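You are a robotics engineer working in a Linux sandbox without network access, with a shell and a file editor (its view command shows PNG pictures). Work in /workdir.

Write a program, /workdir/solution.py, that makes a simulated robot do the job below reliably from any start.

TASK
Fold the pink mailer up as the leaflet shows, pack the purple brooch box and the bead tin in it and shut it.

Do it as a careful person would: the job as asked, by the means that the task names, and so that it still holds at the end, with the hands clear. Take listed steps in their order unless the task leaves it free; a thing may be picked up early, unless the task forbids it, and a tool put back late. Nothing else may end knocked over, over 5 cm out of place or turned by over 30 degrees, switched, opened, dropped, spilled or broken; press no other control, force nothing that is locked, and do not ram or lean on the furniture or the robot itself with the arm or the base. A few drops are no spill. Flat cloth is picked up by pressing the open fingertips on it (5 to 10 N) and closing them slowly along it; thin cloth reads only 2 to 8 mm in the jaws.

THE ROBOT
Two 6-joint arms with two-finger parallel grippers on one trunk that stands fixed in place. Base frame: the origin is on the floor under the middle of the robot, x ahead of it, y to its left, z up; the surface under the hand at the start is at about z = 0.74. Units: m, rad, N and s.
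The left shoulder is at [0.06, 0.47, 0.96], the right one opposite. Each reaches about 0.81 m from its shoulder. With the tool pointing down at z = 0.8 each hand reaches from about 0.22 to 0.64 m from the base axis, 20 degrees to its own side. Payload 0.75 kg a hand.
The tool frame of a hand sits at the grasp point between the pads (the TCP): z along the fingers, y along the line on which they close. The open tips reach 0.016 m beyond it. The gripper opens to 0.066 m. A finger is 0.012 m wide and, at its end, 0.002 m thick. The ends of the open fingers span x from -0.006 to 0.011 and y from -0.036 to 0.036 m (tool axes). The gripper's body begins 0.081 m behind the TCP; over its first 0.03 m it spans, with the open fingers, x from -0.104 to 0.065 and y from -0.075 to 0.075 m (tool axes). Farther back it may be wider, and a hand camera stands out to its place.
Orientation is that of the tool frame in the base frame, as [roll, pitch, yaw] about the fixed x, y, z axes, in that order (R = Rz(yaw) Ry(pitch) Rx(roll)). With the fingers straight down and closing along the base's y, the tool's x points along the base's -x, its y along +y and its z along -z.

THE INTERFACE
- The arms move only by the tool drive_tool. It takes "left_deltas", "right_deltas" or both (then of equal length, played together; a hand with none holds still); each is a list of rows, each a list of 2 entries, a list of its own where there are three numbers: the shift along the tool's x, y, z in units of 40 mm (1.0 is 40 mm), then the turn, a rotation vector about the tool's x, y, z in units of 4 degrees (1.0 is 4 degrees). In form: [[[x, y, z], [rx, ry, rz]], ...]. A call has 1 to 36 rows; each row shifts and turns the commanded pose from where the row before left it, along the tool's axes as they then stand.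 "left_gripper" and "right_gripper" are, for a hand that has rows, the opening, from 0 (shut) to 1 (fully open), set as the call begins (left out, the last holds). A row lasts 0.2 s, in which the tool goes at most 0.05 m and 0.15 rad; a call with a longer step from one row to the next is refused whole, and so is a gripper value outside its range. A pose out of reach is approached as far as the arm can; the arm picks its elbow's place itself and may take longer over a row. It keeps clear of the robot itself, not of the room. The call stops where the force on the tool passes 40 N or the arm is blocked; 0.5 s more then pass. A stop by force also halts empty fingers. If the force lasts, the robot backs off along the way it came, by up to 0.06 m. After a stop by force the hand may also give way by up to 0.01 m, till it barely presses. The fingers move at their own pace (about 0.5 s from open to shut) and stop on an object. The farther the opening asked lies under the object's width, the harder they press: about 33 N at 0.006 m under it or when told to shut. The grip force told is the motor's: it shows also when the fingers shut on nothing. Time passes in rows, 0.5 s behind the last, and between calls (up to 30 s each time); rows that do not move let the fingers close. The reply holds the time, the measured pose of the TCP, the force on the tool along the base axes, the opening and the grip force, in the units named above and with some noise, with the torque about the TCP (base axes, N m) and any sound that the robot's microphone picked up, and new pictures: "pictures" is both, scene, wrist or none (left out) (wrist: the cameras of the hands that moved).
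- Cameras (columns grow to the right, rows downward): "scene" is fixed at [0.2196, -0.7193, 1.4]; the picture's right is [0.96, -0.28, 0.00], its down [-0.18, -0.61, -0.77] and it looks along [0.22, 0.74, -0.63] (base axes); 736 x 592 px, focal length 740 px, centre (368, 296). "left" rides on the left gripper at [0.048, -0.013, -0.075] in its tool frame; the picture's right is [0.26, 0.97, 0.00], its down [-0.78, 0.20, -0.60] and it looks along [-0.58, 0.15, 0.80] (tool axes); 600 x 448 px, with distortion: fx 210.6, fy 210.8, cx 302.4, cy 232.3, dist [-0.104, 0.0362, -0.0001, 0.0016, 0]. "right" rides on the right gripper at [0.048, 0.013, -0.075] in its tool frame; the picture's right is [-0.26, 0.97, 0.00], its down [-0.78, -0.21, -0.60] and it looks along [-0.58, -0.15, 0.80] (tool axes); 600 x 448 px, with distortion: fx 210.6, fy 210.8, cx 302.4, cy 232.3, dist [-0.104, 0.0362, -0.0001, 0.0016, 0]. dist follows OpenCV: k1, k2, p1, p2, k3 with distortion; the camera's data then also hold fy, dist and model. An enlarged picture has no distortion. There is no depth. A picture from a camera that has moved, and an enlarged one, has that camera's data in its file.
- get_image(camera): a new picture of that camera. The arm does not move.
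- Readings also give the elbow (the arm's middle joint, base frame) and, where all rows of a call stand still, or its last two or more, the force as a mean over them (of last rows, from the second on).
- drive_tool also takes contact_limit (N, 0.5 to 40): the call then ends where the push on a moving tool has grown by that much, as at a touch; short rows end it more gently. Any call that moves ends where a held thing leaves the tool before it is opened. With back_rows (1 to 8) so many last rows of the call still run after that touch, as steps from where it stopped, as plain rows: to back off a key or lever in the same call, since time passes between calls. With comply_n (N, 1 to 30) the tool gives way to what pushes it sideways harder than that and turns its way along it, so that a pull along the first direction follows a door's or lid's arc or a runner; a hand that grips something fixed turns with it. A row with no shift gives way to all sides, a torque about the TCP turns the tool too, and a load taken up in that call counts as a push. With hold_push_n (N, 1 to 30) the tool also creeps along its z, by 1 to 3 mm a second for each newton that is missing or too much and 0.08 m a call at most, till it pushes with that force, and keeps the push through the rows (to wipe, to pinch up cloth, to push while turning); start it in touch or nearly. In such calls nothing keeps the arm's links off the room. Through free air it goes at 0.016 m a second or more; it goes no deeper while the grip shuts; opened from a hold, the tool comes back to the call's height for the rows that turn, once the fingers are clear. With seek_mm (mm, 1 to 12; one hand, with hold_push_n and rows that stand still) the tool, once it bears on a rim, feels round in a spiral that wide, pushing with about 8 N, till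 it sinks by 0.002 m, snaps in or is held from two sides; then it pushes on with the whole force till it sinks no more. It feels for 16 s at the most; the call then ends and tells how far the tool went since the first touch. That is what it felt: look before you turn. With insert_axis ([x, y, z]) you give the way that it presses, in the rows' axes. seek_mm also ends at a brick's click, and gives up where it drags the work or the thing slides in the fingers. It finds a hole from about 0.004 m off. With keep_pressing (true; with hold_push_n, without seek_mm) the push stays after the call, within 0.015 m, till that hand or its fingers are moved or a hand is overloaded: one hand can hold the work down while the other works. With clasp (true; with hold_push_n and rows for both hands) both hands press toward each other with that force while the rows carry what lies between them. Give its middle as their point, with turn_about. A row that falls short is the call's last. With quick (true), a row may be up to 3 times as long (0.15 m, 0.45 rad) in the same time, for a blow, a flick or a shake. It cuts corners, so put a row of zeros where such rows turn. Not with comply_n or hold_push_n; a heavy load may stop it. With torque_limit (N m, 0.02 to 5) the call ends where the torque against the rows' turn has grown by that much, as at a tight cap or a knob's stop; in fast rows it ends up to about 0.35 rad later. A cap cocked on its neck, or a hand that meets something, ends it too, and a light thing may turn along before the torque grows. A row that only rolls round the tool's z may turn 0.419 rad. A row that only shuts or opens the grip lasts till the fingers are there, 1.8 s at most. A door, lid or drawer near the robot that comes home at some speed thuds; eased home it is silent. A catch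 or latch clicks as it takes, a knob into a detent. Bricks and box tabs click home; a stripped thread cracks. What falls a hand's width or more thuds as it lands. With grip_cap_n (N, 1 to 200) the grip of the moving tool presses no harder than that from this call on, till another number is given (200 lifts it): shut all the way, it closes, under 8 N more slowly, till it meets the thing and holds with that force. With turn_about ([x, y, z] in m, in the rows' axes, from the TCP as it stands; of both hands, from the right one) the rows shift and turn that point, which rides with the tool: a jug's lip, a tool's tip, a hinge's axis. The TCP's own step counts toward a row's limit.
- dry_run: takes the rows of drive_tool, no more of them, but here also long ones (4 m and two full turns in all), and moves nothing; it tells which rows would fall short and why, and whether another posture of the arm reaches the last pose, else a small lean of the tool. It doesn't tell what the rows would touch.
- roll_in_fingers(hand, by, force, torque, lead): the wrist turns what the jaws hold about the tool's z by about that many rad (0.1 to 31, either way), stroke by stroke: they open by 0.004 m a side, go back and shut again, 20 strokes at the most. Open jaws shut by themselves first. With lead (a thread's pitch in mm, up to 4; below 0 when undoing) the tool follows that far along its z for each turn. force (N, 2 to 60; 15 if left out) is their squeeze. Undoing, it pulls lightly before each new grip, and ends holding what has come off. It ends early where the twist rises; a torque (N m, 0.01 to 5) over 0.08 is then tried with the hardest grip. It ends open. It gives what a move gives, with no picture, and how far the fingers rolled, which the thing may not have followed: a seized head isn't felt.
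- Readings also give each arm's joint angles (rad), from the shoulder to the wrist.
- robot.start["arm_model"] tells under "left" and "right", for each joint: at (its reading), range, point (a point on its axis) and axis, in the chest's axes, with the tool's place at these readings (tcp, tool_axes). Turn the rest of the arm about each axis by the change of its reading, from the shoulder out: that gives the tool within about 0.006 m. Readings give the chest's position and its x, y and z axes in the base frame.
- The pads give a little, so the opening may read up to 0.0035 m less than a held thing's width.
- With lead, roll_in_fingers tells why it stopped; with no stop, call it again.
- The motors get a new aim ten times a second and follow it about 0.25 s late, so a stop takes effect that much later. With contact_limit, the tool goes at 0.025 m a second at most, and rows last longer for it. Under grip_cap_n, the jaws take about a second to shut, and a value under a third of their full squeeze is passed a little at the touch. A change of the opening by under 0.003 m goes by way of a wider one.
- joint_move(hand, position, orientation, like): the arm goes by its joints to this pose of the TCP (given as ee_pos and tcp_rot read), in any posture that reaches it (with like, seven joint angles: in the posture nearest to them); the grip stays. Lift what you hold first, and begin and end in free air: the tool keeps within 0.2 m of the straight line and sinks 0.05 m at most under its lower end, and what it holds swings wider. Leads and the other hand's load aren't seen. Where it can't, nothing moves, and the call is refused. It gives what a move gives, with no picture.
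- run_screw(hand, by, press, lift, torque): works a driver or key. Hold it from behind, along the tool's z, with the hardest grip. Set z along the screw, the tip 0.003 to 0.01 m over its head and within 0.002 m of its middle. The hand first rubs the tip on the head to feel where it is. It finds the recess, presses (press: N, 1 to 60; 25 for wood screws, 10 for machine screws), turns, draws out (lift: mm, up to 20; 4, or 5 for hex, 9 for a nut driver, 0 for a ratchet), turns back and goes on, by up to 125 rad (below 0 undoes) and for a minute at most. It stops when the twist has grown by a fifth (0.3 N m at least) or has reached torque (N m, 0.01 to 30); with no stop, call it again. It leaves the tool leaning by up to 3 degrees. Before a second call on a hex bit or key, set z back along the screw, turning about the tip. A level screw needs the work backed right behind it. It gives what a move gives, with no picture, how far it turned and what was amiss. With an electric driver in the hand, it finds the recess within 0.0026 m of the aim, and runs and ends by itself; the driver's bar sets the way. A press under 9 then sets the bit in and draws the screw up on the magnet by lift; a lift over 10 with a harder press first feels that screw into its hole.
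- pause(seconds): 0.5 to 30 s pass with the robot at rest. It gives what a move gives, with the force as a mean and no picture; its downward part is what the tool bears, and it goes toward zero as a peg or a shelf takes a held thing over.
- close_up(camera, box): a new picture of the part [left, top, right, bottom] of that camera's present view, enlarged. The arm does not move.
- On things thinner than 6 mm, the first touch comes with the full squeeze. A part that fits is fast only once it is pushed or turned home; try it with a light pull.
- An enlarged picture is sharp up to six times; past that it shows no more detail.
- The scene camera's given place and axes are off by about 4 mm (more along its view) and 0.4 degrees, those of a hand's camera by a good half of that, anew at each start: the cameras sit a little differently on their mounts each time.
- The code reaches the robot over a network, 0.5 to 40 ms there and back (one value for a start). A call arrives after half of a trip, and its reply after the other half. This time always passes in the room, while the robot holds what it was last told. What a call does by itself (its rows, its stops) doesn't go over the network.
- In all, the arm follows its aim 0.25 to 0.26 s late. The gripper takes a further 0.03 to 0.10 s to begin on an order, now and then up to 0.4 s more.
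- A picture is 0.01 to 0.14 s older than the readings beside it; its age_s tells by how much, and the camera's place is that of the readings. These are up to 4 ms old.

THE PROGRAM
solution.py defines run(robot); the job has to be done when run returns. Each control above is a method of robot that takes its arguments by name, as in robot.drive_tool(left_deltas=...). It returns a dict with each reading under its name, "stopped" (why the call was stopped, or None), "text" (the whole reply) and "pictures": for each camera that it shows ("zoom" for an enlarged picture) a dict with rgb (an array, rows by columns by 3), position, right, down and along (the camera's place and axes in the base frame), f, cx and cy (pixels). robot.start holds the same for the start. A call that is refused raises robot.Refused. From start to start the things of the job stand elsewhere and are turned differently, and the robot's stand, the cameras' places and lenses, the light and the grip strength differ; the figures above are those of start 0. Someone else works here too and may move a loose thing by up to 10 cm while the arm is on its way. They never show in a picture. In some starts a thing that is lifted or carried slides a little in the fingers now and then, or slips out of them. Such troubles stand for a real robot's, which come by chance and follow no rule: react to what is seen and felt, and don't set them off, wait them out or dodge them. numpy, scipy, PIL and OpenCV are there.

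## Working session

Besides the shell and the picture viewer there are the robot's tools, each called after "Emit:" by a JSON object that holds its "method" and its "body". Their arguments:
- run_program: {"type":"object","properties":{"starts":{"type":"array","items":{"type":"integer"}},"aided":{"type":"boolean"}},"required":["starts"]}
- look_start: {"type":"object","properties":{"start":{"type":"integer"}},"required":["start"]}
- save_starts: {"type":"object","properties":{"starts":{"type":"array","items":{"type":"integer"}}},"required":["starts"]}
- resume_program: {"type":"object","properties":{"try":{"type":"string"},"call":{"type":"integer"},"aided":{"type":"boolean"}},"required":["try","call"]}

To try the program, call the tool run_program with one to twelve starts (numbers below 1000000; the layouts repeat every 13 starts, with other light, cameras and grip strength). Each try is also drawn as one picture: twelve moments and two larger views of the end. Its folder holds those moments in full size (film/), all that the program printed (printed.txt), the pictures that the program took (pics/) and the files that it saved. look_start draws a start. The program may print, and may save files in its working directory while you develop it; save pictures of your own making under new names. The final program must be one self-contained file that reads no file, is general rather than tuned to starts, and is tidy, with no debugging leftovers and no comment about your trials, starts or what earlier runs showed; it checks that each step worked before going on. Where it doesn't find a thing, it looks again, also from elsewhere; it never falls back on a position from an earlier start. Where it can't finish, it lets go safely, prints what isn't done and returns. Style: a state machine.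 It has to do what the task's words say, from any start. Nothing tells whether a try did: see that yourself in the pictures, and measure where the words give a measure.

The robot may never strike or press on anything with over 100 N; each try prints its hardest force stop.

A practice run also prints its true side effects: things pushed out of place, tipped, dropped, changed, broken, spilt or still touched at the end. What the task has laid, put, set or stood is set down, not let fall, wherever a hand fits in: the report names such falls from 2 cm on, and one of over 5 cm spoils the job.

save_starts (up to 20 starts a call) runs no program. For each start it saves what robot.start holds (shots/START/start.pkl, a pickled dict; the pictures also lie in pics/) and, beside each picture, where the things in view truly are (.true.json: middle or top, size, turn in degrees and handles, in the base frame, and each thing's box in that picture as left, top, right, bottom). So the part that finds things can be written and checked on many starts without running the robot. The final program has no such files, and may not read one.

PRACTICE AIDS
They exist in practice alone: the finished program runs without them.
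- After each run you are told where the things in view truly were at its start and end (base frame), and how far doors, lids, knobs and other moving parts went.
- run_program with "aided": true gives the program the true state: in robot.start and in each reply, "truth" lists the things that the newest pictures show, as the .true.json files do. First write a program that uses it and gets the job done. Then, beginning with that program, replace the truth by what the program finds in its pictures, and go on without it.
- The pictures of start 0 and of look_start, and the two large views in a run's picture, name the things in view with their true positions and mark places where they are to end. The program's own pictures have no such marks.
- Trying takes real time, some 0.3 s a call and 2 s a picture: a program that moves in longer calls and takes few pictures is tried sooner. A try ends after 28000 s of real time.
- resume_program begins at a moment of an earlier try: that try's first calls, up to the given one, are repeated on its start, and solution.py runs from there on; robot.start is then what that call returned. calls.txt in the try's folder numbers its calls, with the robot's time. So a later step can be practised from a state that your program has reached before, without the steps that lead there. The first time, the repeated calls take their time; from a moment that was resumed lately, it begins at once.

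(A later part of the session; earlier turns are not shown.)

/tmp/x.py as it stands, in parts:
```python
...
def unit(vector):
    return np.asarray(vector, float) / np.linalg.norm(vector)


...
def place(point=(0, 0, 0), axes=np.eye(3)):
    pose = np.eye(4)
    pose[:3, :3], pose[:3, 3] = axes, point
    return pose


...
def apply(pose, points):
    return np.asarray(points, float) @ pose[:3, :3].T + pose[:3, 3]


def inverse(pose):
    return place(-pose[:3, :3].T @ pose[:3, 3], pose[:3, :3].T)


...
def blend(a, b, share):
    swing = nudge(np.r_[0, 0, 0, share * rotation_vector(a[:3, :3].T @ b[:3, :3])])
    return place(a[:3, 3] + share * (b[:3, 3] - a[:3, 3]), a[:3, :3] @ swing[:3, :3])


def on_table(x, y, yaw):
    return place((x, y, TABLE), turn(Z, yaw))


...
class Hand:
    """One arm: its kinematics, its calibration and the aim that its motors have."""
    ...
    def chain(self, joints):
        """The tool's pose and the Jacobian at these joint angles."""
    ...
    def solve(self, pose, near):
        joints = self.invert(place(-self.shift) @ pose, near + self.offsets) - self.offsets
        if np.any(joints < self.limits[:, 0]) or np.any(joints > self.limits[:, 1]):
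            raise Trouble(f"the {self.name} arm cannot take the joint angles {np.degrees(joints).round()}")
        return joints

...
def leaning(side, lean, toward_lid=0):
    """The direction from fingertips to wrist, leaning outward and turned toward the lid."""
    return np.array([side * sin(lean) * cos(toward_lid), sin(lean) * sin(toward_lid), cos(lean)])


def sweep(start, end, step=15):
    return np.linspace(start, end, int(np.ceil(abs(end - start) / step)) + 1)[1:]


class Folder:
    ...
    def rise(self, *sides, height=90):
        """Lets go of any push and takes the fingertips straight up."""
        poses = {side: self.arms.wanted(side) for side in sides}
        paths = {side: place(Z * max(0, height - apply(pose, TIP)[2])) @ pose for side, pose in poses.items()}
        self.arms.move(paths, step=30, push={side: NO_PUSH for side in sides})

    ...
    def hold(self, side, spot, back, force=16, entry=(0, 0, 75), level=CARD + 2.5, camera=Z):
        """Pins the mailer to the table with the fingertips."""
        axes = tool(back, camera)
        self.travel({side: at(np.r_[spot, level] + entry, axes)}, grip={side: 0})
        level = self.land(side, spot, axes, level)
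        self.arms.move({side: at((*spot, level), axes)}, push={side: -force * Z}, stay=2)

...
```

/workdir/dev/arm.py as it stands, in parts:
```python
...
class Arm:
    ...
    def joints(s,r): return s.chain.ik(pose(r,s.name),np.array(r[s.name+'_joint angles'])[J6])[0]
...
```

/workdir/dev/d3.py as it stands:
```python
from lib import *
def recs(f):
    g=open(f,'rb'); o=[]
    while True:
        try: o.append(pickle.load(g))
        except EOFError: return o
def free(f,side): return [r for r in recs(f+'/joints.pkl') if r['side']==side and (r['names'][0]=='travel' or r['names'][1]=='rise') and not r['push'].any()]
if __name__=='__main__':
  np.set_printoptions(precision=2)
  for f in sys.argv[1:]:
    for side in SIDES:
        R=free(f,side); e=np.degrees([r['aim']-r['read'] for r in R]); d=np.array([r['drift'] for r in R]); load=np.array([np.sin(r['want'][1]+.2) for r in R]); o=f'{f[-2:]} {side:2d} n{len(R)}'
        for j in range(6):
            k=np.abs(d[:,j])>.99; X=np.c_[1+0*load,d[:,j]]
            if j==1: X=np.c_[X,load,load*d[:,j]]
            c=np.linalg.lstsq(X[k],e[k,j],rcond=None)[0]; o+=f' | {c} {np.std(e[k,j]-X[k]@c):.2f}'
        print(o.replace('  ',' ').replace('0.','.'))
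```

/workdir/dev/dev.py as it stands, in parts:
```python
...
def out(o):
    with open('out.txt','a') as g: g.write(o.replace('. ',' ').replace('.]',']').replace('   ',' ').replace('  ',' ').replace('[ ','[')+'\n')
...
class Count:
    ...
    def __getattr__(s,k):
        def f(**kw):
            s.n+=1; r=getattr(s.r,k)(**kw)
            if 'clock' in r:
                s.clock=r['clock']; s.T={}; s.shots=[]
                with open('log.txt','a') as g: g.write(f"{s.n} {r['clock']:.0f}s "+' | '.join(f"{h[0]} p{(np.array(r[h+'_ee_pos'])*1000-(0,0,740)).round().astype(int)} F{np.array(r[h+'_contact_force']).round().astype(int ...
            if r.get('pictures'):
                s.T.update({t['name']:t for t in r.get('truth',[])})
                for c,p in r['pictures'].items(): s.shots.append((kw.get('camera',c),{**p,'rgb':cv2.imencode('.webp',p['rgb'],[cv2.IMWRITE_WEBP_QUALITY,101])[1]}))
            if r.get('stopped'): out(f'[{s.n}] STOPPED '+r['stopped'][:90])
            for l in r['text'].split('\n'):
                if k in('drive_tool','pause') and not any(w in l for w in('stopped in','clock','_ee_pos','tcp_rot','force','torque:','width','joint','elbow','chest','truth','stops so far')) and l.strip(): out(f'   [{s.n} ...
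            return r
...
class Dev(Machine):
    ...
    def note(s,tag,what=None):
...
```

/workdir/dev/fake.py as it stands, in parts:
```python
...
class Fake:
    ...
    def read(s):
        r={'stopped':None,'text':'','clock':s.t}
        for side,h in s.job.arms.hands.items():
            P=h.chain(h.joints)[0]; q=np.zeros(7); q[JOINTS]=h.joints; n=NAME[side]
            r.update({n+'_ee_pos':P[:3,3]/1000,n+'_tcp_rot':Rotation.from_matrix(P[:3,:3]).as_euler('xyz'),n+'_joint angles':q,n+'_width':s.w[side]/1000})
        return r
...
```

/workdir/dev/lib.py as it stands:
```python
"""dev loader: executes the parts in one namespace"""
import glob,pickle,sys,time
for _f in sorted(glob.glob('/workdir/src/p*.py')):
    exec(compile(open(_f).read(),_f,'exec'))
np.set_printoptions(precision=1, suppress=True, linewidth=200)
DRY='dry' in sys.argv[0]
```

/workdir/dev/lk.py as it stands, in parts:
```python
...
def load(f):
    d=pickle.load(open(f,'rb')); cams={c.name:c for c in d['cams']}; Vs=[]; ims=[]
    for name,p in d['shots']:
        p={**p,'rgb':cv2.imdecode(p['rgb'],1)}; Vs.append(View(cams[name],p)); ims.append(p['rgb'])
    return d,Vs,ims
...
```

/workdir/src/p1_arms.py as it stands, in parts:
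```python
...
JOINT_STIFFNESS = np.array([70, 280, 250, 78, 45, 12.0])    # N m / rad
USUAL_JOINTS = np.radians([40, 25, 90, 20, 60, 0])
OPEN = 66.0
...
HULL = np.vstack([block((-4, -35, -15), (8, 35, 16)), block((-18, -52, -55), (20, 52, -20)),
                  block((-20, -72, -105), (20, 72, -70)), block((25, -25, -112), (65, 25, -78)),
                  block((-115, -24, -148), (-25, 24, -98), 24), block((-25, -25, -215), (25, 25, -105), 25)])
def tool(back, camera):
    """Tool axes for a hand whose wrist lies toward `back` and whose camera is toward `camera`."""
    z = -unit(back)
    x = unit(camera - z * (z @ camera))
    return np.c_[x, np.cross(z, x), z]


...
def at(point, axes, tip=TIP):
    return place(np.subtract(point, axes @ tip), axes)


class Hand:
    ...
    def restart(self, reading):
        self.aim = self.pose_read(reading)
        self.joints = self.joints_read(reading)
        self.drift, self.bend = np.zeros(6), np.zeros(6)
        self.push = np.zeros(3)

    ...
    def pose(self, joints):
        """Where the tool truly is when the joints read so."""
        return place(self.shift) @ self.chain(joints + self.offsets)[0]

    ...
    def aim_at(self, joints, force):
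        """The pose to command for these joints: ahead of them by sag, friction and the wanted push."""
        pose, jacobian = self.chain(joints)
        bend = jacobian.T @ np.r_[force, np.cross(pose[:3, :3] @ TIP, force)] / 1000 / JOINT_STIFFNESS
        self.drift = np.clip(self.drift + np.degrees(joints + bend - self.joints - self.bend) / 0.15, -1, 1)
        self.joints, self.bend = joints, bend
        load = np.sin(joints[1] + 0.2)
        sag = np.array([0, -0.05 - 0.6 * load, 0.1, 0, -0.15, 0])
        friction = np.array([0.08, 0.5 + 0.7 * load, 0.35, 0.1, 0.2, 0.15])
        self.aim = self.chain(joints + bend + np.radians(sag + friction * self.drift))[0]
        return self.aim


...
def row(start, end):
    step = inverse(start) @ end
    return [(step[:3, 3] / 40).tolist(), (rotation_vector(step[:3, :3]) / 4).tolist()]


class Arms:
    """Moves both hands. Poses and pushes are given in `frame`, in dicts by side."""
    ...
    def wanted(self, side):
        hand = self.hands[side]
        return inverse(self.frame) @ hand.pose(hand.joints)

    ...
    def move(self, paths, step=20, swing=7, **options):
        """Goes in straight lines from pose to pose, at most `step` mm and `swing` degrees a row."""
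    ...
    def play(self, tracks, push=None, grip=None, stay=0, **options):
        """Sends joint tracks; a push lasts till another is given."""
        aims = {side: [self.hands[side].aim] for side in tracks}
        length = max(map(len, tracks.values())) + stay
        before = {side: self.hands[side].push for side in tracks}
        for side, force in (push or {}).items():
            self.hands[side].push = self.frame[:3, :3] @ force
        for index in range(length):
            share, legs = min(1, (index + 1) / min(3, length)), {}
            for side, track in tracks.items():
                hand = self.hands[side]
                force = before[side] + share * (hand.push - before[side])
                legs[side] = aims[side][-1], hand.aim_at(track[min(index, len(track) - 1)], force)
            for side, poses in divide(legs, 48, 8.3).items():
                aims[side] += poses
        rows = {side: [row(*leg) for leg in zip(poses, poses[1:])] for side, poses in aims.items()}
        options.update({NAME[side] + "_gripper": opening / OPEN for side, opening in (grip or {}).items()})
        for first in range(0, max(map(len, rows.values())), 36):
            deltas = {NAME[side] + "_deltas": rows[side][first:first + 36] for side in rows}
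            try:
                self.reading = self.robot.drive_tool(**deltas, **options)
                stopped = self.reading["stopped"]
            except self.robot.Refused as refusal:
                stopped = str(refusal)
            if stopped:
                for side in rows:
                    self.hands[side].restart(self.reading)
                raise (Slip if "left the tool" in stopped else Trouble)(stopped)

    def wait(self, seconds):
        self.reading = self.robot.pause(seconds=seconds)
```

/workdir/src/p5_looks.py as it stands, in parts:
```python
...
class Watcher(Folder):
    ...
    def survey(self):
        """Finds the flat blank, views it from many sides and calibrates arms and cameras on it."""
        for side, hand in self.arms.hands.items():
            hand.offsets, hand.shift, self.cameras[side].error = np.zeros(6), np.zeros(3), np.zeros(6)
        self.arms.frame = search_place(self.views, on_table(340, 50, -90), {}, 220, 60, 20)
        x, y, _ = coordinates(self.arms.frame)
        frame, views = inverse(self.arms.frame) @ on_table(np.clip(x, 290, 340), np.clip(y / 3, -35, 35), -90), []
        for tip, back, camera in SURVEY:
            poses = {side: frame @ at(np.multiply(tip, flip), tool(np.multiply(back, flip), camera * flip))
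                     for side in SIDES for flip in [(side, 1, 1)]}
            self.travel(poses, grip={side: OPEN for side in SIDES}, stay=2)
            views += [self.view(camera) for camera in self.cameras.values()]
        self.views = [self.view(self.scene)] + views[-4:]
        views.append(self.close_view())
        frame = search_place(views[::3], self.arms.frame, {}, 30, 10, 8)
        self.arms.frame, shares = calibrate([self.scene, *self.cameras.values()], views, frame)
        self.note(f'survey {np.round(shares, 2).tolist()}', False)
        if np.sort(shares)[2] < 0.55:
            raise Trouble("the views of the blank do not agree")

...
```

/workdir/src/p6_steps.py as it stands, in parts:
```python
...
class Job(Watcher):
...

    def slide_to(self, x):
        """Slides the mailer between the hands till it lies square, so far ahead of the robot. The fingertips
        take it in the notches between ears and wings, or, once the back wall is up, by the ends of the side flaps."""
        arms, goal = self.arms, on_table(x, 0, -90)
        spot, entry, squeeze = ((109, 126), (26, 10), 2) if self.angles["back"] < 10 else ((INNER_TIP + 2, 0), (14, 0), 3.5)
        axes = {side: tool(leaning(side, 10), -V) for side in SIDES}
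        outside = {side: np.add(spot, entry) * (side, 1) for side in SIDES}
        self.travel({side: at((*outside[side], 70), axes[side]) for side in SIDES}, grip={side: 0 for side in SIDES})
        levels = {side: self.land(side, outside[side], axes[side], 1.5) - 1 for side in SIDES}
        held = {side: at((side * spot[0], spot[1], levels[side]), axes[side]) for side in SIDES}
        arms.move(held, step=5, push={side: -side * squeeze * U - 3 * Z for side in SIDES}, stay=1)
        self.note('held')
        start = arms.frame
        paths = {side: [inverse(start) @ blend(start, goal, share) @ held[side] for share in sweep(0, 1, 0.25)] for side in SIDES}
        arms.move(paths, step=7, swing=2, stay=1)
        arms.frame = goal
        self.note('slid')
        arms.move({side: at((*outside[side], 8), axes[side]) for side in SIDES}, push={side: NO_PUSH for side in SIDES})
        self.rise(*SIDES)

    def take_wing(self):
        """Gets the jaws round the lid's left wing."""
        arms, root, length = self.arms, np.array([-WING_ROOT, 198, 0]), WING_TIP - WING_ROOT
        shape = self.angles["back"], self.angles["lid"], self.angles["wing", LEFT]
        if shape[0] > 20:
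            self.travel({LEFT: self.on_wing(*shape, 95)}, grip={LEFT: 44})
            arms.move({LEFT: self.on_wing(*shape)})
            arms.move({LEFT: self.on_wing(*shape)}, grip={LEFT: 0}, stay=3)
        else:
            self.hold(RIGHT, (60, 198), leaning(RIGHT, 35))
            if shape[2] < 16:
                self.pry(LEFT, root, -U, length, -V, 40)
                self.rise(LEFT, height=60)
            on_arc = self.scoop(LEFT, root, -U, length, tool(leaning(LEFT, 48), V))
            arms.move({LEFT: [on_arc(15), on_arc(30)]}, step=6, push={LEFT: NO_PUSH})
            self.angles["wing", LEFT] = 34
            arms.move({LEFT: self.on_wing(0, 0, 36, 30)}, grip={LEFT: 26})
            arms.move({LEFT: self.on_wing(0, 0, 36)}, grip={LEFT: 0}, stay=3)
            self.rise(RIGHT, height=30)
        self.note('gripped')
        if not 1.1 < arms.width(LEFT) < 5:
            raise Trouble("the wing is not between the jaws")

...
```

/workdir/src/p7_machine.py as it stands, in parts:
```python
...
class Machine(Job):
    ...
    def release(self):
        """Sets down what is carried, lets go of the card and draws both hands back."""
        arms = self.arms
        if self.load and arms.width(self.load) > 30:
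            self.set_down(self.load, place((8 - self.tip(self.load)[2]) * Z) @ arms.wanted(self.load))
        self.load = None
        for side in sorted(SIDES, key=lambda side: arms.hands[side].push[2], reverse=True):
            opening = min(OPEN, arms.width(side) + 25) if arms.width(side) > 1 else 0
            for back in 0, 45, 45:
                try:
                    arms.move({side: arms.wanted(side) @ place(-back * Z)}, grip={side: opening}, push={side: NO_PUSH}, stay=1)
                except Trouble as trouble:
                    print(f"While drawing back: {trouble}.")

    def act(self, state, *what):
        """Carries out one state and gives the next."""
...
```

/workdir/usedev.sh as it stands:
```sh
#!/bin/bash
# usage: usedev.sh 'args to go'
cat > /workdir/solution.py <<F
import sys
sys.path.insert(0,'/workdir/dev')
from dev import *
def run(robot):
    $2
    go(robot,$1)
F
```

Emit:
{"method": "run_program", "body": {"starts": [0,4,11]}}

```text
start 0: the program ran to its end; ended at 261 s after 114 calls; force stops 0; side effects: none; picture: runs/059_start0/film.png
truly, at the start (base frame, m): pink mailer middle [0.333, 0.057, 0.741], turned -123.0 degrees; purple brooch box middle [0.285, 0.367, 0.749], turned 43.0 degrees; pink mailer inside top [0.337, 0.055, 0.743], turned -123.0 degrees; bead tin middle [0.316, -0.266, 0.748], turned -38.0 degrees; pink mailer right back ear middle [0.343, -0.095, 0.741], turned to 0.0 degrees (shut 90.0, open 0.0); pink mailer left inner wall middle [0.44, 0.222, 0.741], turned to 0.0 degrees (shut 90.0, open 0.0); pink mailer left wall top middle [0.422, 0.194, 0.741], turned to 0.0 degrees (shut 90.0, open 0.0); pink mailer right outer wall middle [0.263, -0.051, 0.741], turned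 to 0.0 degrees (shut 90.0, open 0.0); pink mailer right wall top middle [0.245, -0.079, 0.741], turned to 0.0 degrees (shut 90.0, open 0.0); pink mailer left outer wall middle [0.404, 0.166, 0.741], turned to 0.0 degrees (shut 90.0, open 0.0); pink mailer right lid wing middle [0.428, -0.135, 0.741], turned to 0.0 degrees (shut 90.0, open 0.0); pink mailer back wall middle [0.411, 0.007, 0.741], turned to -0.0 degrees (shut 90.0, open 0.0); pink mailer right inner wall middle [0.227, -0.107, 0.741], turned to 0.0 degrees (shut 90.0, open 0.0); pink mailer left front ear middle [0.324, 0.209, 0.741], turned to -0.0 degrees (shut 90.0, open 0.0); pink mailer lid middle [0.487, -0.042, 0.741], turned to -0.0 degrees (shut 90.0, open 0.0); pink mailer right front ear middle [0.191, 0.004, 0.741], turned to -0.0 degrees (shut 90.0, open 0.0)
truly, at the end (base frame, m): pink mailer middle [0.333, 0.057, 0.741], turned -123.0 degrees; purple brooch box middle [0.285, 0.367, 0.749], turned 43.0 degrees; pink mailer inside top [0.337, 0.055, 0.743], turned -123.0 degrees; bead tin middle [0.316, -0.266, 0.748], turned -38.0 degrees; pink mailer left front ear middle [0.324, 0.209, 0.741], turned to -0.0 degrees (shut 90.0, open 0.0); pink mailer right lid wing middle [0.428, -0.135, 0.741], turned to 0.0 degrees (shut 90.0, open 0.0); pink mailer left outer wall middle [0.404, 0.166, 0.741], turned to 0.0 degrees (shut 90.0, open 0.0); pink mailer left wall top middle [0.422, 0.194, 0.741], turned to 0.0 degrees (shut 90.0, open 0.0); pink mailer front wall middle [0.256, 0.107, 0.741], turned to 0.0 degrees (shut 90.0, open 0.0); pink mailer right back ear middle [0.343, -0.095, 0.741], turned to 0.0 degrees (shut 90.0, open 0.0); pink mailer left inner wall middle [0.44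, 0.222, 0.741], turned to 0.0 degrees (shut 90.0, open 0.0); pink mailer left back ear middle [0.476, 0.111, 0.741], turned to 0.0 degrees (shut 90.0, open 0.0); pink mailer lid middle [0.487, -0.042, 0.741], turned to -0.0 degrees (shut 90.0, open 0.0); pink mailer tuck flap middle [0.559, -0.089, 0.741], turned to -0.0 degrees (shut 90.0, open 0.0); pink mailer back wall middle [0.411, 0.007, 0.741], turned to -0.0 degrees (shut 90.0, open 0.0); pink mailer right wall top middle [0.245, -0.079, 0.741], turned to 0.0 degrees (shut 90.0, open 0.0)
truly, parts that move: pink mailer right back ear turns from 90 (shut) to 0 (open) degrees: 0 at the start, 0 to 0 on the way, 0 at the end; pink mailer left inner wall turns from 90 (shut) to 0 (open) degrees: 0 at the start, 0 to 0 on the way, 0 at the end; pink mailer left wall top turns from 90 (shut) to 0 (open) degrees: 0 at the start, 0 to 0 on the way, 0 at the end; pink mailer right outer wall turns from 90 (shut) to 0 (open) degrees: 0 at the start, 0 to 0 on the way, 0 at the end; pink mailer right wall top turns from 90 (shut) to 0 (open) degrees: 0 at the start, 0 to 0 on the way, 0 at the end; pink mailer left outer wall turns from 90 (shut) to 0 (open) degrees: 0 at the start, 0 to 0 on the way, 0 at the end; pink mailer right lid wing turns from 90 (shut) to 0 (open) degrees: 0 at the start, 0 to 0 on the way, 0 at the end; pink mailer back wall turns from 90 (shut) to 0 (open) degrees: -0 at the start, -0 to -0 on the way, -0 at the end

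start 4: the program ran to its end; ended at 260 s after 114 calls; force stops 0; side effects: none; picture: runs/059_start4/film.png
truly, at the start (base frame, m): pink mailer middle [0.295, 0.099, 0.741], turned -100.0 degrees; purple brooch box middle [0.475, 0.299, 0.749], turned -45.0 degrees; pink mailer inside top [0.299, 0.098, 0.743], turned -100.0 degrees; bead tin middle [0.43, -0.227, 0.748], turned 126.0 degrees; pink mailer right back ear middle [0.364, -0.037, 0.741], turned to 0.0 degrees (shut 90.0, open 0.0); pink mailer right outer wall middle [0.274, -0.028, 0.741], turned to 0.0 degrees (shut 90.0, open 0.0); pink mailer right wall top middle [0.268, -0.062, 0.741], turned to 0.0 degrees (shut 90.0, open 0.0); pink mailer left back ear middle [0.405, 0.204, 0.741], turned to 0.0 degrees (shut 90.0, open 0.0); pink mailer right inner wall middle [0.262, -0.094, 0.741], turned to 0.0 degrees (shut 90.0, open 0.0); pink mailer right lid wing middle [0.458, -0.04, 0.741], turned to 0.0 degrees (shut 90.0, open 0.0); pink mailer left inner wall middle [0.328, 0.292, 0.741], turned to 0.0 degrees (shut 90.0, open 0.0); pink mailer left lid wing middle [0.495, 0.176, 0.741], turned to 0.0 degrees (shut 90.0, open 0.0); pink mailer left wall top middle [0.323, 0.259, 0.741], turned to 0.0 degrees (shut 90.0, open 0.0); pink mailer back wall middle [0.386, 0.083, 0.741], turned to -0.0 degrees (shut 90.0, open 0.0); pink mailer left outer wall middle [0.317, 0.226, 0.741], turned to 0.0 degrees (shut 90.0, open 0.0); pink mailer lid middle [0.475, 0.068, 0.741], turned to -0.0 degrees (shut 90.0, open 0.0)
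truly, at the end (base frame, m): pink mailer middle [0.295, 0.099, 0.741], turned -100.0 degrees; purple brooch box middle [0.475, 0.299, 0.749], turned -45.0 degrees; pink mailer inside top [0.299, 0.098, 0.743], turned -100.0 degrees; bead tin middle [0.43, -0.227, 0.748], turned 126.0 degrees; pink mailer left outer wall middle [0.317, 0.226, 0.741], turned to 0.0 degrees (shut 90.0, open 0.0); pink mailer left wall top middle [0.323, 0.259, 0.741], turned to 0.0 degrees (shut 90.0, open 0.0); pink mailer left back ear middle [0.405, 0.204, 0.741], turned to 0.0 degrees (shut 90.0, open 0.0); pink mailer left inner wall middle [0.328, 0.292, 0.741], turned to 0.0 degrees (shut 90.0, open 0.0); pink mailer left front ear middle [0.227, 0.235, 0.741], turned to -0.0 degrees (shut 90.0, open 0.0); pink mailer back wall middle [0.386, 0.083, 0.741], turned to -0.0 degrees (shut 90.0, open 0.0); pink mailer front wall middle [0.205, 0.114, 0.741], turned to 0.0 degrees (shut 90.0, open 0.0); pink mailer left lid wing middle [0.495, 0.176, 0.741], turned to 0.0 degrees (shut 90.0, open 0.0); pink mailer right lid wing middle [0.458, -0.04, 0.741], turned to 0.0 degrees (shut 90.0, open 0.0); pink mailer right back ear middle [0.364, -0.037, 0.741], turned to 0.0 degrees (shut 90.0, open 0.0); pink mailer right inner wall middle [0.262, -0.094, 0.741], turned to 0.0 degrees (shut 90.0, open 0.0); pink mailer lid middle [0.475, 0.068, 0.741], turned to -0.0 degrees (shut 90.0, open 0.0)
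truly, parts that move: pink mailer right back ear turns from 90 (shut) to 0 (open) degrees: 0 at the start, 0 to 0 on the way, 0 at the end; pink mailer right outer wall turns from 90 (shut) to 0 (open) degrees: 0 at the start, 0 to 0 on the way, 0 at the end; pink mailer right wall top turns from 90 (shut) to 0 (open) degrees: 0 at the start, 0 to 0 on the way, 0 at the end; pink mailer left back ear turns from 90 (shut) to 0 (open) degrees: 0 at the start, 0 to 0 on the way, 0 at the end; pink mailer right inner wall turns from 90 (shut) to 0 (open) degrees: 0 at the start, 0 to 0 on the way, 0 at the end; pink mailer right lid wing turns from 90 (shut) to 0 (open) degrees: 0 at the start, 0 to 0 on the way, 0 at the end; pink mailer left inner wall turns from 90 (shut) to 0 (open) degrees: 0 at the start, 0 to 0 on the way, 0 at the end; pink mailer left lid wing turns from 90 (shut) to 0 (open) degrees: 0 at the start, 0 to 0 on the way, 0 at the end

start 11: the program ran to its end; ended at 259 s after 114 calls; force stops 0; side effects: none; picture: runs/059_start11/film.png
truly, at the start (base frame, m): pink mailer middle [0.304, 0.0, 0.741], turned -88.0 degrees; purple brooch box middle [0.402, 0.331, 0.749], turned -103.0 degrees; pink mailer inside top [0.308, 0.001, 0.743], turned -88.0 degrees; bead tin middle [0.474, -0.226, 0.748], turned 56.0 degrees; pink mailer right outer wall middle [0.31, -0.128, 0.741], turned to 0.0 degrees (shut 90.0, open 0.0); pink mailer right wall top middle [0.311, -0.162, 0.741], turned to 0.0 degrees (shut 90.0, open 0.0); pink mailer right back ear middle [0.4, -0.118, 0.741], turned to 0.0 degrees (shut 90.0, open 0.0); pink mailer right inner wall middle [0.313, -0.196, 0.741], turned to 0.0 degrees (shut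 90.0, open 0.0); pink mailer right front ear middle [0.219, -0.126, 0.741], turned to -0.0 degrees (shut 90.0, open 0.0); pink mailer left back ear middle [0.39, 0.126, 0.741], turned to 0.0 degrees (shut 90.0, open 0.0); pink mailer left inner wall middle [0.296, 0.196, 0.741], turned to 0.0 degrees (shut 90.0, open 0.0); pink mailer left wall top middle [0.297, 0.163, 0.741], turned to 0.0 degrees (shut 90.0, open 0.0); pink mailer back wall middle [0.397, 0.004, 0.741], turned to -0.0 degrees (shut 90.0, open 0.0); pink mailer left outer wall middle [0.299, 0.129, 0.741], turned to 0.0 degrees (shut 90.0, open 0.0); pink mailer right lid wing middle [0.493, -0.101, 0.741], turned to 0.0 degrees (shut 90.0, open 0.0); pink mailer front wall middle [0.213, -0.004, 0.741], turned to 0.0 degrees (shut 90.0, open 0.0)
truly, at the end (base frame, m): pink mailer middle [0.304, 0.0, 0.741], turned -88.0 degrees; purple brooch box middle [0.402, 0.331, 0.749], turned -103.0 degrees; pink mailer inside top [0.308, 0.001, 0.743], turned -88.0 degrees; bead tin middle [0.474, -0.226, 0.748], turned 56.0 degrees; pink mailer left wall top middle [0.297, 0.163, 0.741], turned to 0.0 degrees (shut 90.0, open 0.0); pink mailer left inner wall middle [0.296, 0.196, 0.741], turned to 0.0 degrees (shut 90.0, open 0.0); pink mailer left outer wall middle [0.299, 0.129, 0.741], turned to 0.0 degrees (shut 90.0, open 0.0); pink mailer left back ear middle [0.39, 0.126, 0.741], turned to 0.0 degrees (shut 90.0, open 0.0); pink mailer right back ear middle [0.4, -0.118, 0.741], turned to 0.0 degrees (shut 90.0, open 0.0); pink mailer right inner wall middle [0.313, -0.196, 0.741], turned to 0.0 degrees (shut 90.0, open 0.0); pink mailer right wall top middle [0.311, -0.162, 0.741], turned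 to 0.0 degrees (shut 90.0, open 0.0); pink mailer right outer wall middle [0.31, -0.128, 0.741], turned to 0.0 degrees (shut 90.0, open 0.0); pink mailer left front ear middle [0.209, 0.119, 0.741], turned to -0.0 degrees (shut 90.0, open 0.0); pink mailer right lid wing middle [0.493, -0.101, 0.741], turned to 0.0 degrees (shut 90.0, open 0.0); pink mailer left lid wing middle [0.483, 0.118, 0.741], turned to 0.0 degrees (shut 90.0, open 0.0); pink mailer back wall middle [0.397, 0.004, 0.741], turned to -0.0 degrees (shut 90.0, open 0.0)
truly, parts that move: pink mailer right outer wall turns from 90 (shut) to 0 (open) degrees: 0 at the start, 0 to 0 on the way, 0 at the end; pink mailer right wall top turns from 90 (shut) to 0 (open) degrees: 0 at the start, 0 to 0 on the way, 0 at the end; pink mailer right back ear turns from 90 (shut) to 0 (open) degrees: 0 at the start, 0 to 0 on the way, 0 at the end; pink mailer right inner wall turns from 90 (shut) to 0 (open) degrees: 0 at the start, 0 to 0 on the way, 0 at the end; pink mailer right front ear turns from 90 (shut) to 0 (open) degrees: -0 at the start, -0 to -0 on the way, -0 at the end; pink mailer left back ear turns from 90 (shut) to 0 (open) degrees: 0 at the start, 0 to 0 on the way, 0 at the end; pink mailer left inner wall turns from 90 (shut) to 0 (open) degrees: 0 at the start, 0 to 0 on the way, 0 at the end; pink mailer left wall top turns from 90 (shut) to 0 (open) degrees: 0 at the start, 0 to 0 on the way, 0 at the end
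```

```bash
cd /workdir && head -c 500 runs/059_start0/out.txt; grep -c . runs/059_start*/out.txt; cat > dev/d6.py <<'E'
from d3 import *
np.set_printoptions(precision=2)
for f in sys.argv[1:]:
  st=pickle.load(open(f+'/start.pkl','rb'))
  for side in SIDES:
    h=Hand(side,st); A=[r for r in recs(f+'/joints.pkl') if r['side']==side]
    print(f[-2:],side,'rest moves',np.std([np.degrees(b['read']-a['read']) for a,b in zip(A,A[1:]) if b['names'][0]=='rest'],0))
    for kind in 'jog','travel':
        R=[r for r in A if r['names'][0]==kind]
        d=np.array([r['drift'] for r in R]); load=np.array([np.sin(r['want'][1]+.2) for r in R]); e=np.degrees([r['aim']-r['read'] for r in R]); o=f'  {kind[:3]}'
        for j in range(6):
            k=np.abs(d[:,j])>.99; X=np.c_[1+0*load,d[:,j]]
            if j==1: X=np.c_[X,load,load*d[:,j]]
            c=np.linalg.lstsq(X[k],e[k,j],rcond=None)[0]; o+=f' | {c} {np.std(e[k,j]-X[k]@c):.2f}'
        print(o)
E
python dev/d6.py runs/059_start{0,4,11} | sed 's/0\././g;s/  */ /g'
```

```text
clock: 0.8
left_ee_pos: [0.4273, 0.2704, 0.9962]
left_tcp_rot: [3.135, -0.019, 3.138]
left_contact_force: [-0.3, 0.5, 3.2]
left_torque: [-0.03, -0.01, -0.01]
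left_width: 0.066
left_gripper_force: 0.0
left_joint angles: [0.496, 0.227, 0.0, 1.489, 0.003, 1.449, 0.49]
left_elbow: [0.1702, 0.4123, 1.239
clock: 1.5
left_ee_pos: [0.4272, 0.2704, 0.996]
left_tcp_rot: [3.135, -0.021, 3.138]
left_contact_force: [0.2, 0.0, 3.4]
left_torque: [-0.03, -0.04, 0.01]
left_width: 0.066
left_gripper_force: 0.1
leruns/059_start0/out.txt:19
runs/059_start11/out.txt:18
runs/059_start4/out.txt:20
t0 -1 rest moves [.03 .07 .08 .08 .1 .13]
 jog | [-.09 .11] .12 | [-.52 .4 -.85 .62] .16 | [-.24 .35] .18 | [.18 .22] .25 | [.03 .26] .22 | [-.14 .18] .30
 tra | [-.1 .14] .13 | [-.63 .34 -.48 .4 ] .14 | [-.25 .34] .13 | [.2 .13] .23 | [.08 .18] .27 | [-.24 .12] .38
t0 1 rest moves [.02 .05 .09 .16 .12 .14]
 jog | [.04 .13] .12 | [-.32 .34 -1. .7 ] .11 | [-.45 .36] .19 | [.19 .19] .28 | [-.11 .19] .19 | [-.1 .11] .35
 tra | [.03 .13] .12 | [-.1 .33 -1.45 .61] .11 | [-.44 .35] .19 | [.16 .1 ] .28 | [-.11 .13] .18 | [-.11 .3 ] .30
t4 -1 rest moves [.05 .05 .09 .14 .08 .13]
 jog | [-.07 .1 ] .15 | [-.57 .5 -.79 .41] .17 | [-.37 .36] .19 | [.04 .24] .36 | [.12 .21] .20 | [.01 .13] .44
 tra | [-.07 .09] .10 | [-.55 .23 -.81 .88] .15 | [-.41 .39] .18 | [.03 .15] .22 | [.21 .16] .20 | [-.07 .27] .25
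t4 1 rest moves [.04 .07 .1 .14 .08 .16]
 jog | [-.03 .13] .13 | [-.33 .48 -1.03 .55] .15 | [-.47 .38] .22 | [.1 .18] .27 | [-.04 .22] .22 | [-.07 .1 ] .34
 tra | [-.02 .14] .11 | [-.29 .31 -1.11 .73] .13 | [-.47 .4 ] .25 | [.14 .25] .27 | [-.06 .13] .21 | [-.1 .19] .30
11 -1 rest moves [.03 .06 .08 .14 .1 .15]
 jog | [-.06 .11] .19 | [-.4 .49 -.95 .39] .17 | [-.45 .39] .24 | [.07 .2 ] .28 | [.1 .24] .26 | [-.01 .1 ] .38
 tra | [-.09 .06] .20 | [-.18 .24 -1.34 .85] .20 | [-.47 .36] .26 | [.08 .11] .38 | [.16 .17] .25 | [-.08 .19] .53
11 1 rest moves [.02 .05 .09 .1 .08 .09]
 jog | [. .09] .15 | [-.5 .3 -.63 .89] .17 | [-.64 .38] .31 | [.09 .23] .27 | [.04 .25] .25 | [.03 .11] .37
 tra | [.03 .05] .16 | [-.5 .25 -.74 .64] .19 | [-.55 .42] .24 | [.05 .1 ] .25 | [.03 .21] .18 | [.02 .21] .37
```

```bash
cd /workdir && cat > dev/d7.py <<'E'
from d3 import *
np.set_printoptions(precision=2,floatmode='fixed',sign=' ')
f,side=sys.argv[1],int(sys.argv[2])
A=[r for r in recs(f+'/joints.pkl') if r['side']==side and r['names'][0]=='jog']
for a,b in list(zip(A[::2],A[1::2]))[:18]:
    ea,eb=[np.degrees(r['aim']-r['read']) for r in(a,b)]
    print(' '.join(f'{x:4.0f}' for x in np.degrees(a['want'])),(ea+eb)/2,(ea-eb)/2*a['drift'])
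E
python dev/d7.py runs/059_start4 1 | sed 's/0\././g';echo; python dev/d7.py runs/059_start11 1 | head -8| sed 's/0\././g'
```

```text
  29    6  140  106   25  121 [-.14 -.70 -.28  .02  .18  .02] [ .20  .71  .36 -.18  .20  .54]
  25   25   98   43   58   77 [-.04 -.93 -.54 -.03  .10  .07] [ .12  .90  .50  .31  .18  .16]
  30   20  107   11   57  -65 [-.17 -.90 -.44  .12  .16 -.12] [ .15  .83  .32  .12  .27  .24]
  21   19  129   58   37 -118 [ .16 -.65 -.22  .27 -.18 -.03] [ .21  .62  .25  .42  .11 -.11]
  21   31  104   50   52  -98 [ .10 -1.06 -.19  .44 -.47 -.12] [ .06  .75  .36  .25  .23  .06]
  22   28   94   30   54   84 [-.02 -1.01 -.56  .07  .03  .27] [ .08  .80  .44  .11  .27  .03]
  33   26   86    7   60 -150 [ .02 -.95 -.71  .01  .14  .13] [-.10  .85  .32  .08  .11  .10]
  48   17  114   14   35   39 [ .05 -.84 -.30 -.03 -.34 -.05] [ .19  .69  .39  .25  .21  .33]
  40   29   98    4   53  140 [-.05 -.85 -.85 -.12  .20  .08] [ .09  .76  .59  .29  .16  .30]
  33   28  102   16   37  -67 [-.14 -.88 -.44  .20 -.25 -.46] [ .11  .91  .20  .41  .37  .25]
  30   32   77   18   61  -70 [ .03 -1.06 -.60  .07 -.26  .05] [ .09  .92  .39  .27  .14  .23]
  26   37   76   21   60   21 [-.02 -1.12 -.58  .25 -.05 -.01] [ .09  .76  .58  .23  .07  .14]
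  32   19  111   16   45   27 [-.11 -.78 -.66  .12  .08 -.20] [ .13  .63  .23  .10  .41  .32]
  26   34   96   55   45  -16 [-.10 -1.08 -.62  .07  .22  .09] [ .14  .88  .28  .39  .27 -.19]
  31    4  130   57   36  -13 [-.10 -.64 -.20  .70 -.15 -.85] [ .21  .64  .16 -.23  .09 -.50]
  32   31   81   -1   65   32 [ .07 -1.32 -.15 -.09 -.28 -.01] [ .04  .84  .27  .21  .05  .13]
  31   31   93    9   51  -64 [-.05 -1.03 -.56  .05  .18  .04] [ .19  1.01  .69  .39  .52  .24]
  35   20  105   15   43 -153 [-.08 -.77 -.60  .16 -.15 -.10] [ .03  .88  .60  .27  .06 -.04]

  29    6  140  106   25  121 [ .16 -.78 -.34  .37  .09 -.05] [ .33  .53  .24  .04  .49 -.05]
  25   25   98   43   58   77 [ .01 -.96 -.56  .28  .19  .05] [ .15  .72  .36  .27  .37  .18]
  30   20  106   11   57  -65 [-.17 -.94 -.41  .16 -.07 -.20] [ .14  .85  .22  .10  .53  .26]
  21   19  129   58   37 -118 [ .07 -.75 -.56 -.09  .11  .42] [ .22  .61  .77 -.12  .44  .67]
  21   31  104   50   52  -98 [ .19 -1.05 -.15  .47 -.12 -.17] [ .07  .81  .51  .17  .14  .27]
  22   28   94   30   54   84 [ .00 -.73 -.67  .40 -.04 -.12] [ .02  .86  .66  .06  .15  .05]
  33   26   86    7   60 -150 [-.01 -.80 -1.11  .01  .31  .21] [ .13  1.17 -.15  .38 -.07  .23]
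  48   17  114   14   35   39 [-.02 -.72 -.61  .21  .06 -.26] [-.01  .67  .33  .37  .04 -.08]
```

```bash
cd /workdir && cat > dev/d8.py <<'E'
from d3 import *
np.set_printoptions(precision=2)
def feats(r):
    q=r['want']; d=r['drift']; l=np.sin(q[1]+.2); 
    # forearm load: horizontal lever of the forearm
    m=np.cos(q[1]+q[2]-np.pi/2-0.0)
    X=np.zeros((6,16)); X[:,:6]=np.eye(6); X[:,6:12]=np.diag(d); X[1,12]=l; X[1,13]=l*d[1]; X[2,14]=m; X[2,15]=m*d[2]; return X
D={}
for f in sys.argv[1:]:
  st=pickle.load(open(f+'/start.pkl','rb'))
  for side in SIDES:
    h=Hand(side,st); R=[r for r in recs(f+'/joints.pkl') if r['side']==side and r['names'][0]!='rest' and np.all(np.abs(r['drift'])>.99)]
    A=[];b=[]
    for r in R:
        P,J=h.chain(r['want']); J=J.copy(); J[:3]+=np.cross(J[3:].T,P[:3,:3]@TIP).T; W=np.diag([np.pi/180]*3+[2]*3)@J
        A.append(W@feats(r)); b.append(W@np.degrees(r['aim']-r['read']))
    D[f[-2:],side]=np.array(A),np.array(b),np.array([r['names'][0]=='jog' for r in R])
def fit(A,b): return np.linalg.solve(A.reshape(-1,16).T@A.reshape(-1,16)+np.eye(16)*.3,A.reshape(-1,16).T@b.ravel())
c0=fit(np.vstack([v[0] for v in D.values()]),np.vstack([v[1] for v in D.values()])); print('all',c0)
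for k,(A,b,j) in D.items():
    c=fit(A,b); rms=lambda e:np.sqrt((e**2).mean(0))
    print(k,'common',rms(b-A@c0),'own jog',rms((b-A@c)[j])[:3],'travel',rms((b-A@c)[~j])[:3],'\n    ',c)
E
python dev/d8.py runs/059_start{0,4,11} | sed 's/0\././g;s/  */ /g'
```

```text
all [-.01 -.43 .18 .04 .06 .02 .11 .36 .31 .18 .21 .16 -.89 .64 -.86 .09]
('t0', -1) common [.93 .85 .73 .34 .38 .34] own jog [.59 .61 .58] travel [.56 .63 .88] 
 [-.05 -.55 .25 .09 .06 -.04 .12 .36 .39 .14 .26 .17 -.79 .59 -.75 -.03]
('t0', 1) common [.96 .8 .68 .31 .39 .33] own jog [.73 .53 .48] travel [1.11 .68 .65] 
 [ .08 -.33 -. -.04 -.03 .13 .12 .36 .26 .2 .15 .16 -.95 .6 -.69 .14]
('t4', -1) common [.8 .98 .9 .27 .35 .29] own jog [.75 .83 .85] travel [.6 .79 .79] 
 [-.03 -.64 .23 -.02 .06 .05 .09 .38 .32 .16 .17 .16 -.72 .61 -.78 .05]
('t4', 1) common [1. .74 .8 .25 .38 .35] own jog [.81 .68 .76] travel [1. .78 .78] 
 [-.02 -.37 .1 .07 -.03 -.03 .13 .32 .29 .23 .23 .15 -.97 .75 -.78 .11]
('11', -1) common [1.1 .93 1.05 .32 .4 .36] own jog [.97 .86 .93] travel [1.27 1.02 1.18] 
 [-.04 -.45 .16 .07 .12 -.01 .1 .37 .3 .17 .25 .17 -.82 .69 -.85 .12]
('11', 1) common [1.26 1.08 1.12 .32 .34 .32] own jog [1.04 .94 1.04] travel [1.19 .93 1.03] 
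 [ . -.41 .16 .03 .16 .06 .08 .33 .31 .17 .22 .14 -.78 .67 -1.08 .15]
```

```bash
cd /workdir && cat >> dev/d8.py <<'E'
def feats2(r,h):
    q=r['want']; d=r['drift']; P,J=h.chain(q); c=P[:3,:3]@np.array([0,0,-120.]); g=(J[:3]+np.cross(J[3:].T,c).T)[2]/100  # lever of the hand's weight
    F={}
    for j in range(6): F[f'f{j}']=np.eye(6)[j]*d[j]
    for j in 1,2: F[f's{j}']=np.eye(6)[j]; 
    for j in 1,2,3,4: F[f'g{j}']=np.eye(6)[j]*g[j]; F[f'fg{j}']=np.eye(6)[j]*abs(g[j])*d[j]
    l=np.sin(q[1]+.2); F['l']=np.eye(6)[1]*l; F['fl']=np.eye(6)[1]*l*d[1]; F['m']=np.eye(6)[2]*np.sin(q[1]+q[2])
    return F
A=[];b=[]
for f in sys.argv[1:]:
  st=pickle.load(open(f+'/start.pkl','rb'))
  for side in SIDES:
    h=Hand(side,st)
    for r in [r for r in recs(f+'/joints.pkl') if r['side']==side and r['names'][0]!='rest' and np.all(np.abs(r['drift'])>.99)]:
        P,J=h.chain(r['want']); J=J.copy(); J[:3]+=np.cross(J[3:].T,P[:3,:3]@TIP).T; W=np.diag([np.pi/180]*3+[2]*3)@J; F=feats2(r,h)
        A.append(W@np.array(list(F.values())).T); b.append(W@np.degrees(r['aim']-r['read']))
A=np.array(A); b=np.array(b); K=list(F)
for drop in [],['l','fl','m'],['l','fl','m','s1','s2'],['g1','g2','g3','g4','fg1','fg2','fg3','fg4'],['g1','g2','g3','g4','fg1','fg2','fg3','fg4','s2'],['g1','g2','g3','g4','fg1','fg2','fg3','fg4','m']:
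    k=[i for i,n in enumerate(K) if n not in drop]; c=np.linalg.lstsq(A[...,k].reshape(-1,len(k)),b.ravel(),rcond=None)[0]
    print('>',(b-A[...,k]@c).std(0),' '.join(f'{K[i]}={v:.2f}' for i,v in zip(k,c)))
E
python dev/d8.py runs/059_start{0,4,11} | grep '^>' | sed 's/0\././g;s/  */ /g'
```

```text
> [.98 .81 .86 .27 .34 .33] f0=.11 f1=.19 f2=.30 f3=.14 f4=.19 f5=.15 s1=-.16 s2=.08 g1=.11 fg1=.08 g2=.13 fg2=.03 g3=.43 fg3=.22 g4=.35 fg4=.03 l=-.57 fl=.32 m=-.25
> [.98 .82 .89 .26 .35 .33] f0=.11 f1=.11 f2=.31 f3=.14 f4=.19 f5=.15 s1=.15 s2=-.13 g1=.26 fg1=.14 g2=.12 fg2=.03 g3=.47 fg3=.25 g4=.44 fg4=.01
> [.99 .81 .9 .27 .35 .33] f0=.11 f1=.10 f2=.29 f3=.14 f4=.19 f5=.15 g1=.22 fg1=.14 g2=.17 fg2=.03 g3=.50 fg3=.26 g4=.38 fg4=.01
> [1.01 .83 .9 .34 .37 .33] f0=.11 f1=.36 f2=.38 f3=.18 f4=.21 f5=.16 s1=-.44 s2=.12 l=-.92 fl=.64 m=-.75
> [1.02 .83 .9 .34 .38 .33] f0=.10 f1=.37 f2=.38 f3=.18 f4=.21 f5=.16 s1=-.41 l=-.97 fl=.63 m=-.59
> [1.16 .84 .97 .34 .44 .33] f0=.10 f1=.39 f2=.40 f3=.16 f4=.21 f5=.16 s1=-.34 s2=-.43 l=-1.15 fl=.61
```

```bash
cd /workdir && python - <<'E'
p='src/p1_arms.py'; s=open(p).read()
s=s.replace('''        load = np.sin(joints[1] + 0.2)
        sag = np.array([0, -0.05 - 0.6 * load, 0.1, 0, -0.15, 0])
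        friction = np.array([0.08, 0.5 + 0.7 * load, 0.35, 0.1, 0.2, 0.15])
        self.aim = self.chain(joints + bend + np.radians(sag + friction * self.drift))[0]
''','''        levers = (jacobian[2] + np.cross(jacobian[3:].T, -120 * pose[:3, 2])[:, 2]) / 100
        ahead = SAG * levers + (FRICTION + LOAD_FRICTION * np.abs(levers)) * self.drift
        self.aim = self.chain(joints + bend + np.radians(ahead))[0]
''')
s=s.replace('''USUAL_JOINTS =''','''FRICTION = np.array([0.11, 0.1, 0.29, 0.14, 0.19, 0.15])    # degrees by which a joint trails its aim
LOAD_FRICTION = np.array([0, 0.14, 0.03, 0.26, 0, 0])       # the same for each 100 mm of lever of the hand's weight
SAG = np.array([0, 0.22, 0.17, 0.5, 0.38, 0])               # degrees for each 100 mm of that lever
USUAL_JOINTS =''')
s=s.replace('''                stopped = self.reading["stopped"]
''','''                stopped = self.reading["stopped"] or "out of reach" in self.reading["text"] and "a pose is out of reach"
''')
s=s.replace('''    def wait(self, seconds):''','''    def align(self):
        """Rows are steps from the commanded pose, which no reading tells: this sets it to a known one."""
        for hand in self.hands.values():
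            hand.restart(self.reading)
            try:
                self.reading = self.robot.joint_move(
                    hand=hand.name, position=(hand.aim[:3, 3] / 1000).tolist(),
                    orientation=Rotation.from_matrix(hand.aim[:3, :3]).as_euler("xyz").tolist(),
                    like=list(self.reading[hand.name + "_joint angles"]))
            except self.robot.Refused as refusal:
                print(f"The {hand.name} arm keeps its aim: {refusal}")

    def wait(self, seconds):''')
open(p,'w').write(s)
p='src/p7_machine.py'; s=open(p).read()
s=s.replace('''                    print(f"While drawing back: {trouble}.")
''','''                    print(f"While drawing back: {trouble}.")
        arms.align()
''')
open(p,'w').write(s)
p='src/p5_looks.py'; s=open(p).read()
s=s.replace('''        for side, hand in self.arms.hands.items():
            hand.offsets,''','''        self.arms.align()
        for side, hand in self.arms.hands.items():
            hand.offsets,''')
open(p,'w').write(s)
p='src/p6_steps.py'; s=open(p).read()
a=s.index("    def slide_to("); b=s.index("    def take_wing(")
s=s[:a]+'''    def slide_to(self, x, force=6):
        """Drags the mailer under both hands till it lies square, so far ahead of the robot."""
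        arms, goal = self.arms, on_table(x, 0, -90)
        spots = [(195, 0), (195, 40)] + ([(135, 90), (120, 198)] if self.angles["back"] < 10 else [])
        for side in SIDES:
            spot = max(np.multiply(spots, (side, 1)), key=lambda spot: min(280, apply(arms.frame, (*spot, 0))[0]))
            self.hold(side, spot, leaning(side, 8, 20), force)
        start, held = arms.frame, {side: arms.wanted(side) for side in SIDES}
        paths = {side: [inverse(start) @ blend(start, goal, share) @ held[side] for share in sweep(0, 1, 0.25)]
                 for side in SIDES}
        push = {side: force * (0.55 * unit(paths[side][-1][:3, 3] - held[side][:3, 3]) - Z) for side in SIDES}
        arms.move(paths, step=7, swing=2, push=push, stay=1)
        arms.frame = goal
        self.note('slid')
        self.rise(*SIDES)

'''+s[b:]
open(p,'w').write(s)
E
cat > dev/reach.py <<'E'
from dev import *
def reach(robot):
    a=Arms(robot); a.align(); res=[]
    rng=np.random.default_rng(0); tree=cKDTree([[2000.,0,0]])
    for side,y,back,cam in [(1,10,leaning(1,24),Z),(1,-200,leaning(1,8,20),Z),(-1,200,leaning(-1,8,20),Z),(-1,300,(0,-.2,1),-U),(-1,300,(0,.2,1),U),(-1,300,(0,.2,1),V),(-1,300,(0,.6,1),V),(-1,300,(0,.8,1),U),(-1,300,(0,1.2,1),Z),(1,-300,(0,.7,1),Z),(1,-300,(0,1.2,1),Z),(1,-300,(.3,0,1),-V),(-1,420,(0,1,1),Z)]:
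        h=a.hands[side]; lo,hi=120,330
        for _ in range(6):
            x=(lo+hi)/2; P=on_table(x,y,-90)@at((0,0,3),tool(back,cam)); up=place((100,0,100))@P
            r=robot.dry_run(**{h.name+'_deltas':[row(h.aim,up),row(up,P)]}); bad='body' in r['text'] or 'short' in r['text'].replace('fall short','')
            if bad: lo=x; why=r['text'][:150]
            else: hi=x; good=r['text'][:150]
        X,Y,Zz=apply(on_table(hi,y,-90)@at((0,0,3),tool(back,cam)),HULL).T
        out(f'{side} {y} {np.round(back,1)} {cam} x={hi:.0f} stand {np.hypot(np.maximum(X-180,0),np.maximum(Zz-TABLE-95,0)).min():.0f} '+why[30:130].replace('\n',' '))
    out(good)
    robot.start.update({k:v for k,v in a.reading.items() if k!='pictures'})
E
./usedev.sh "stop=lambda s: s[0] is State.BACK_WALL" "import reach; reach.reach(robot) if robot.start['left_ee_pos'][0]==0.4277 else 0"
```

```text
(no output)
```

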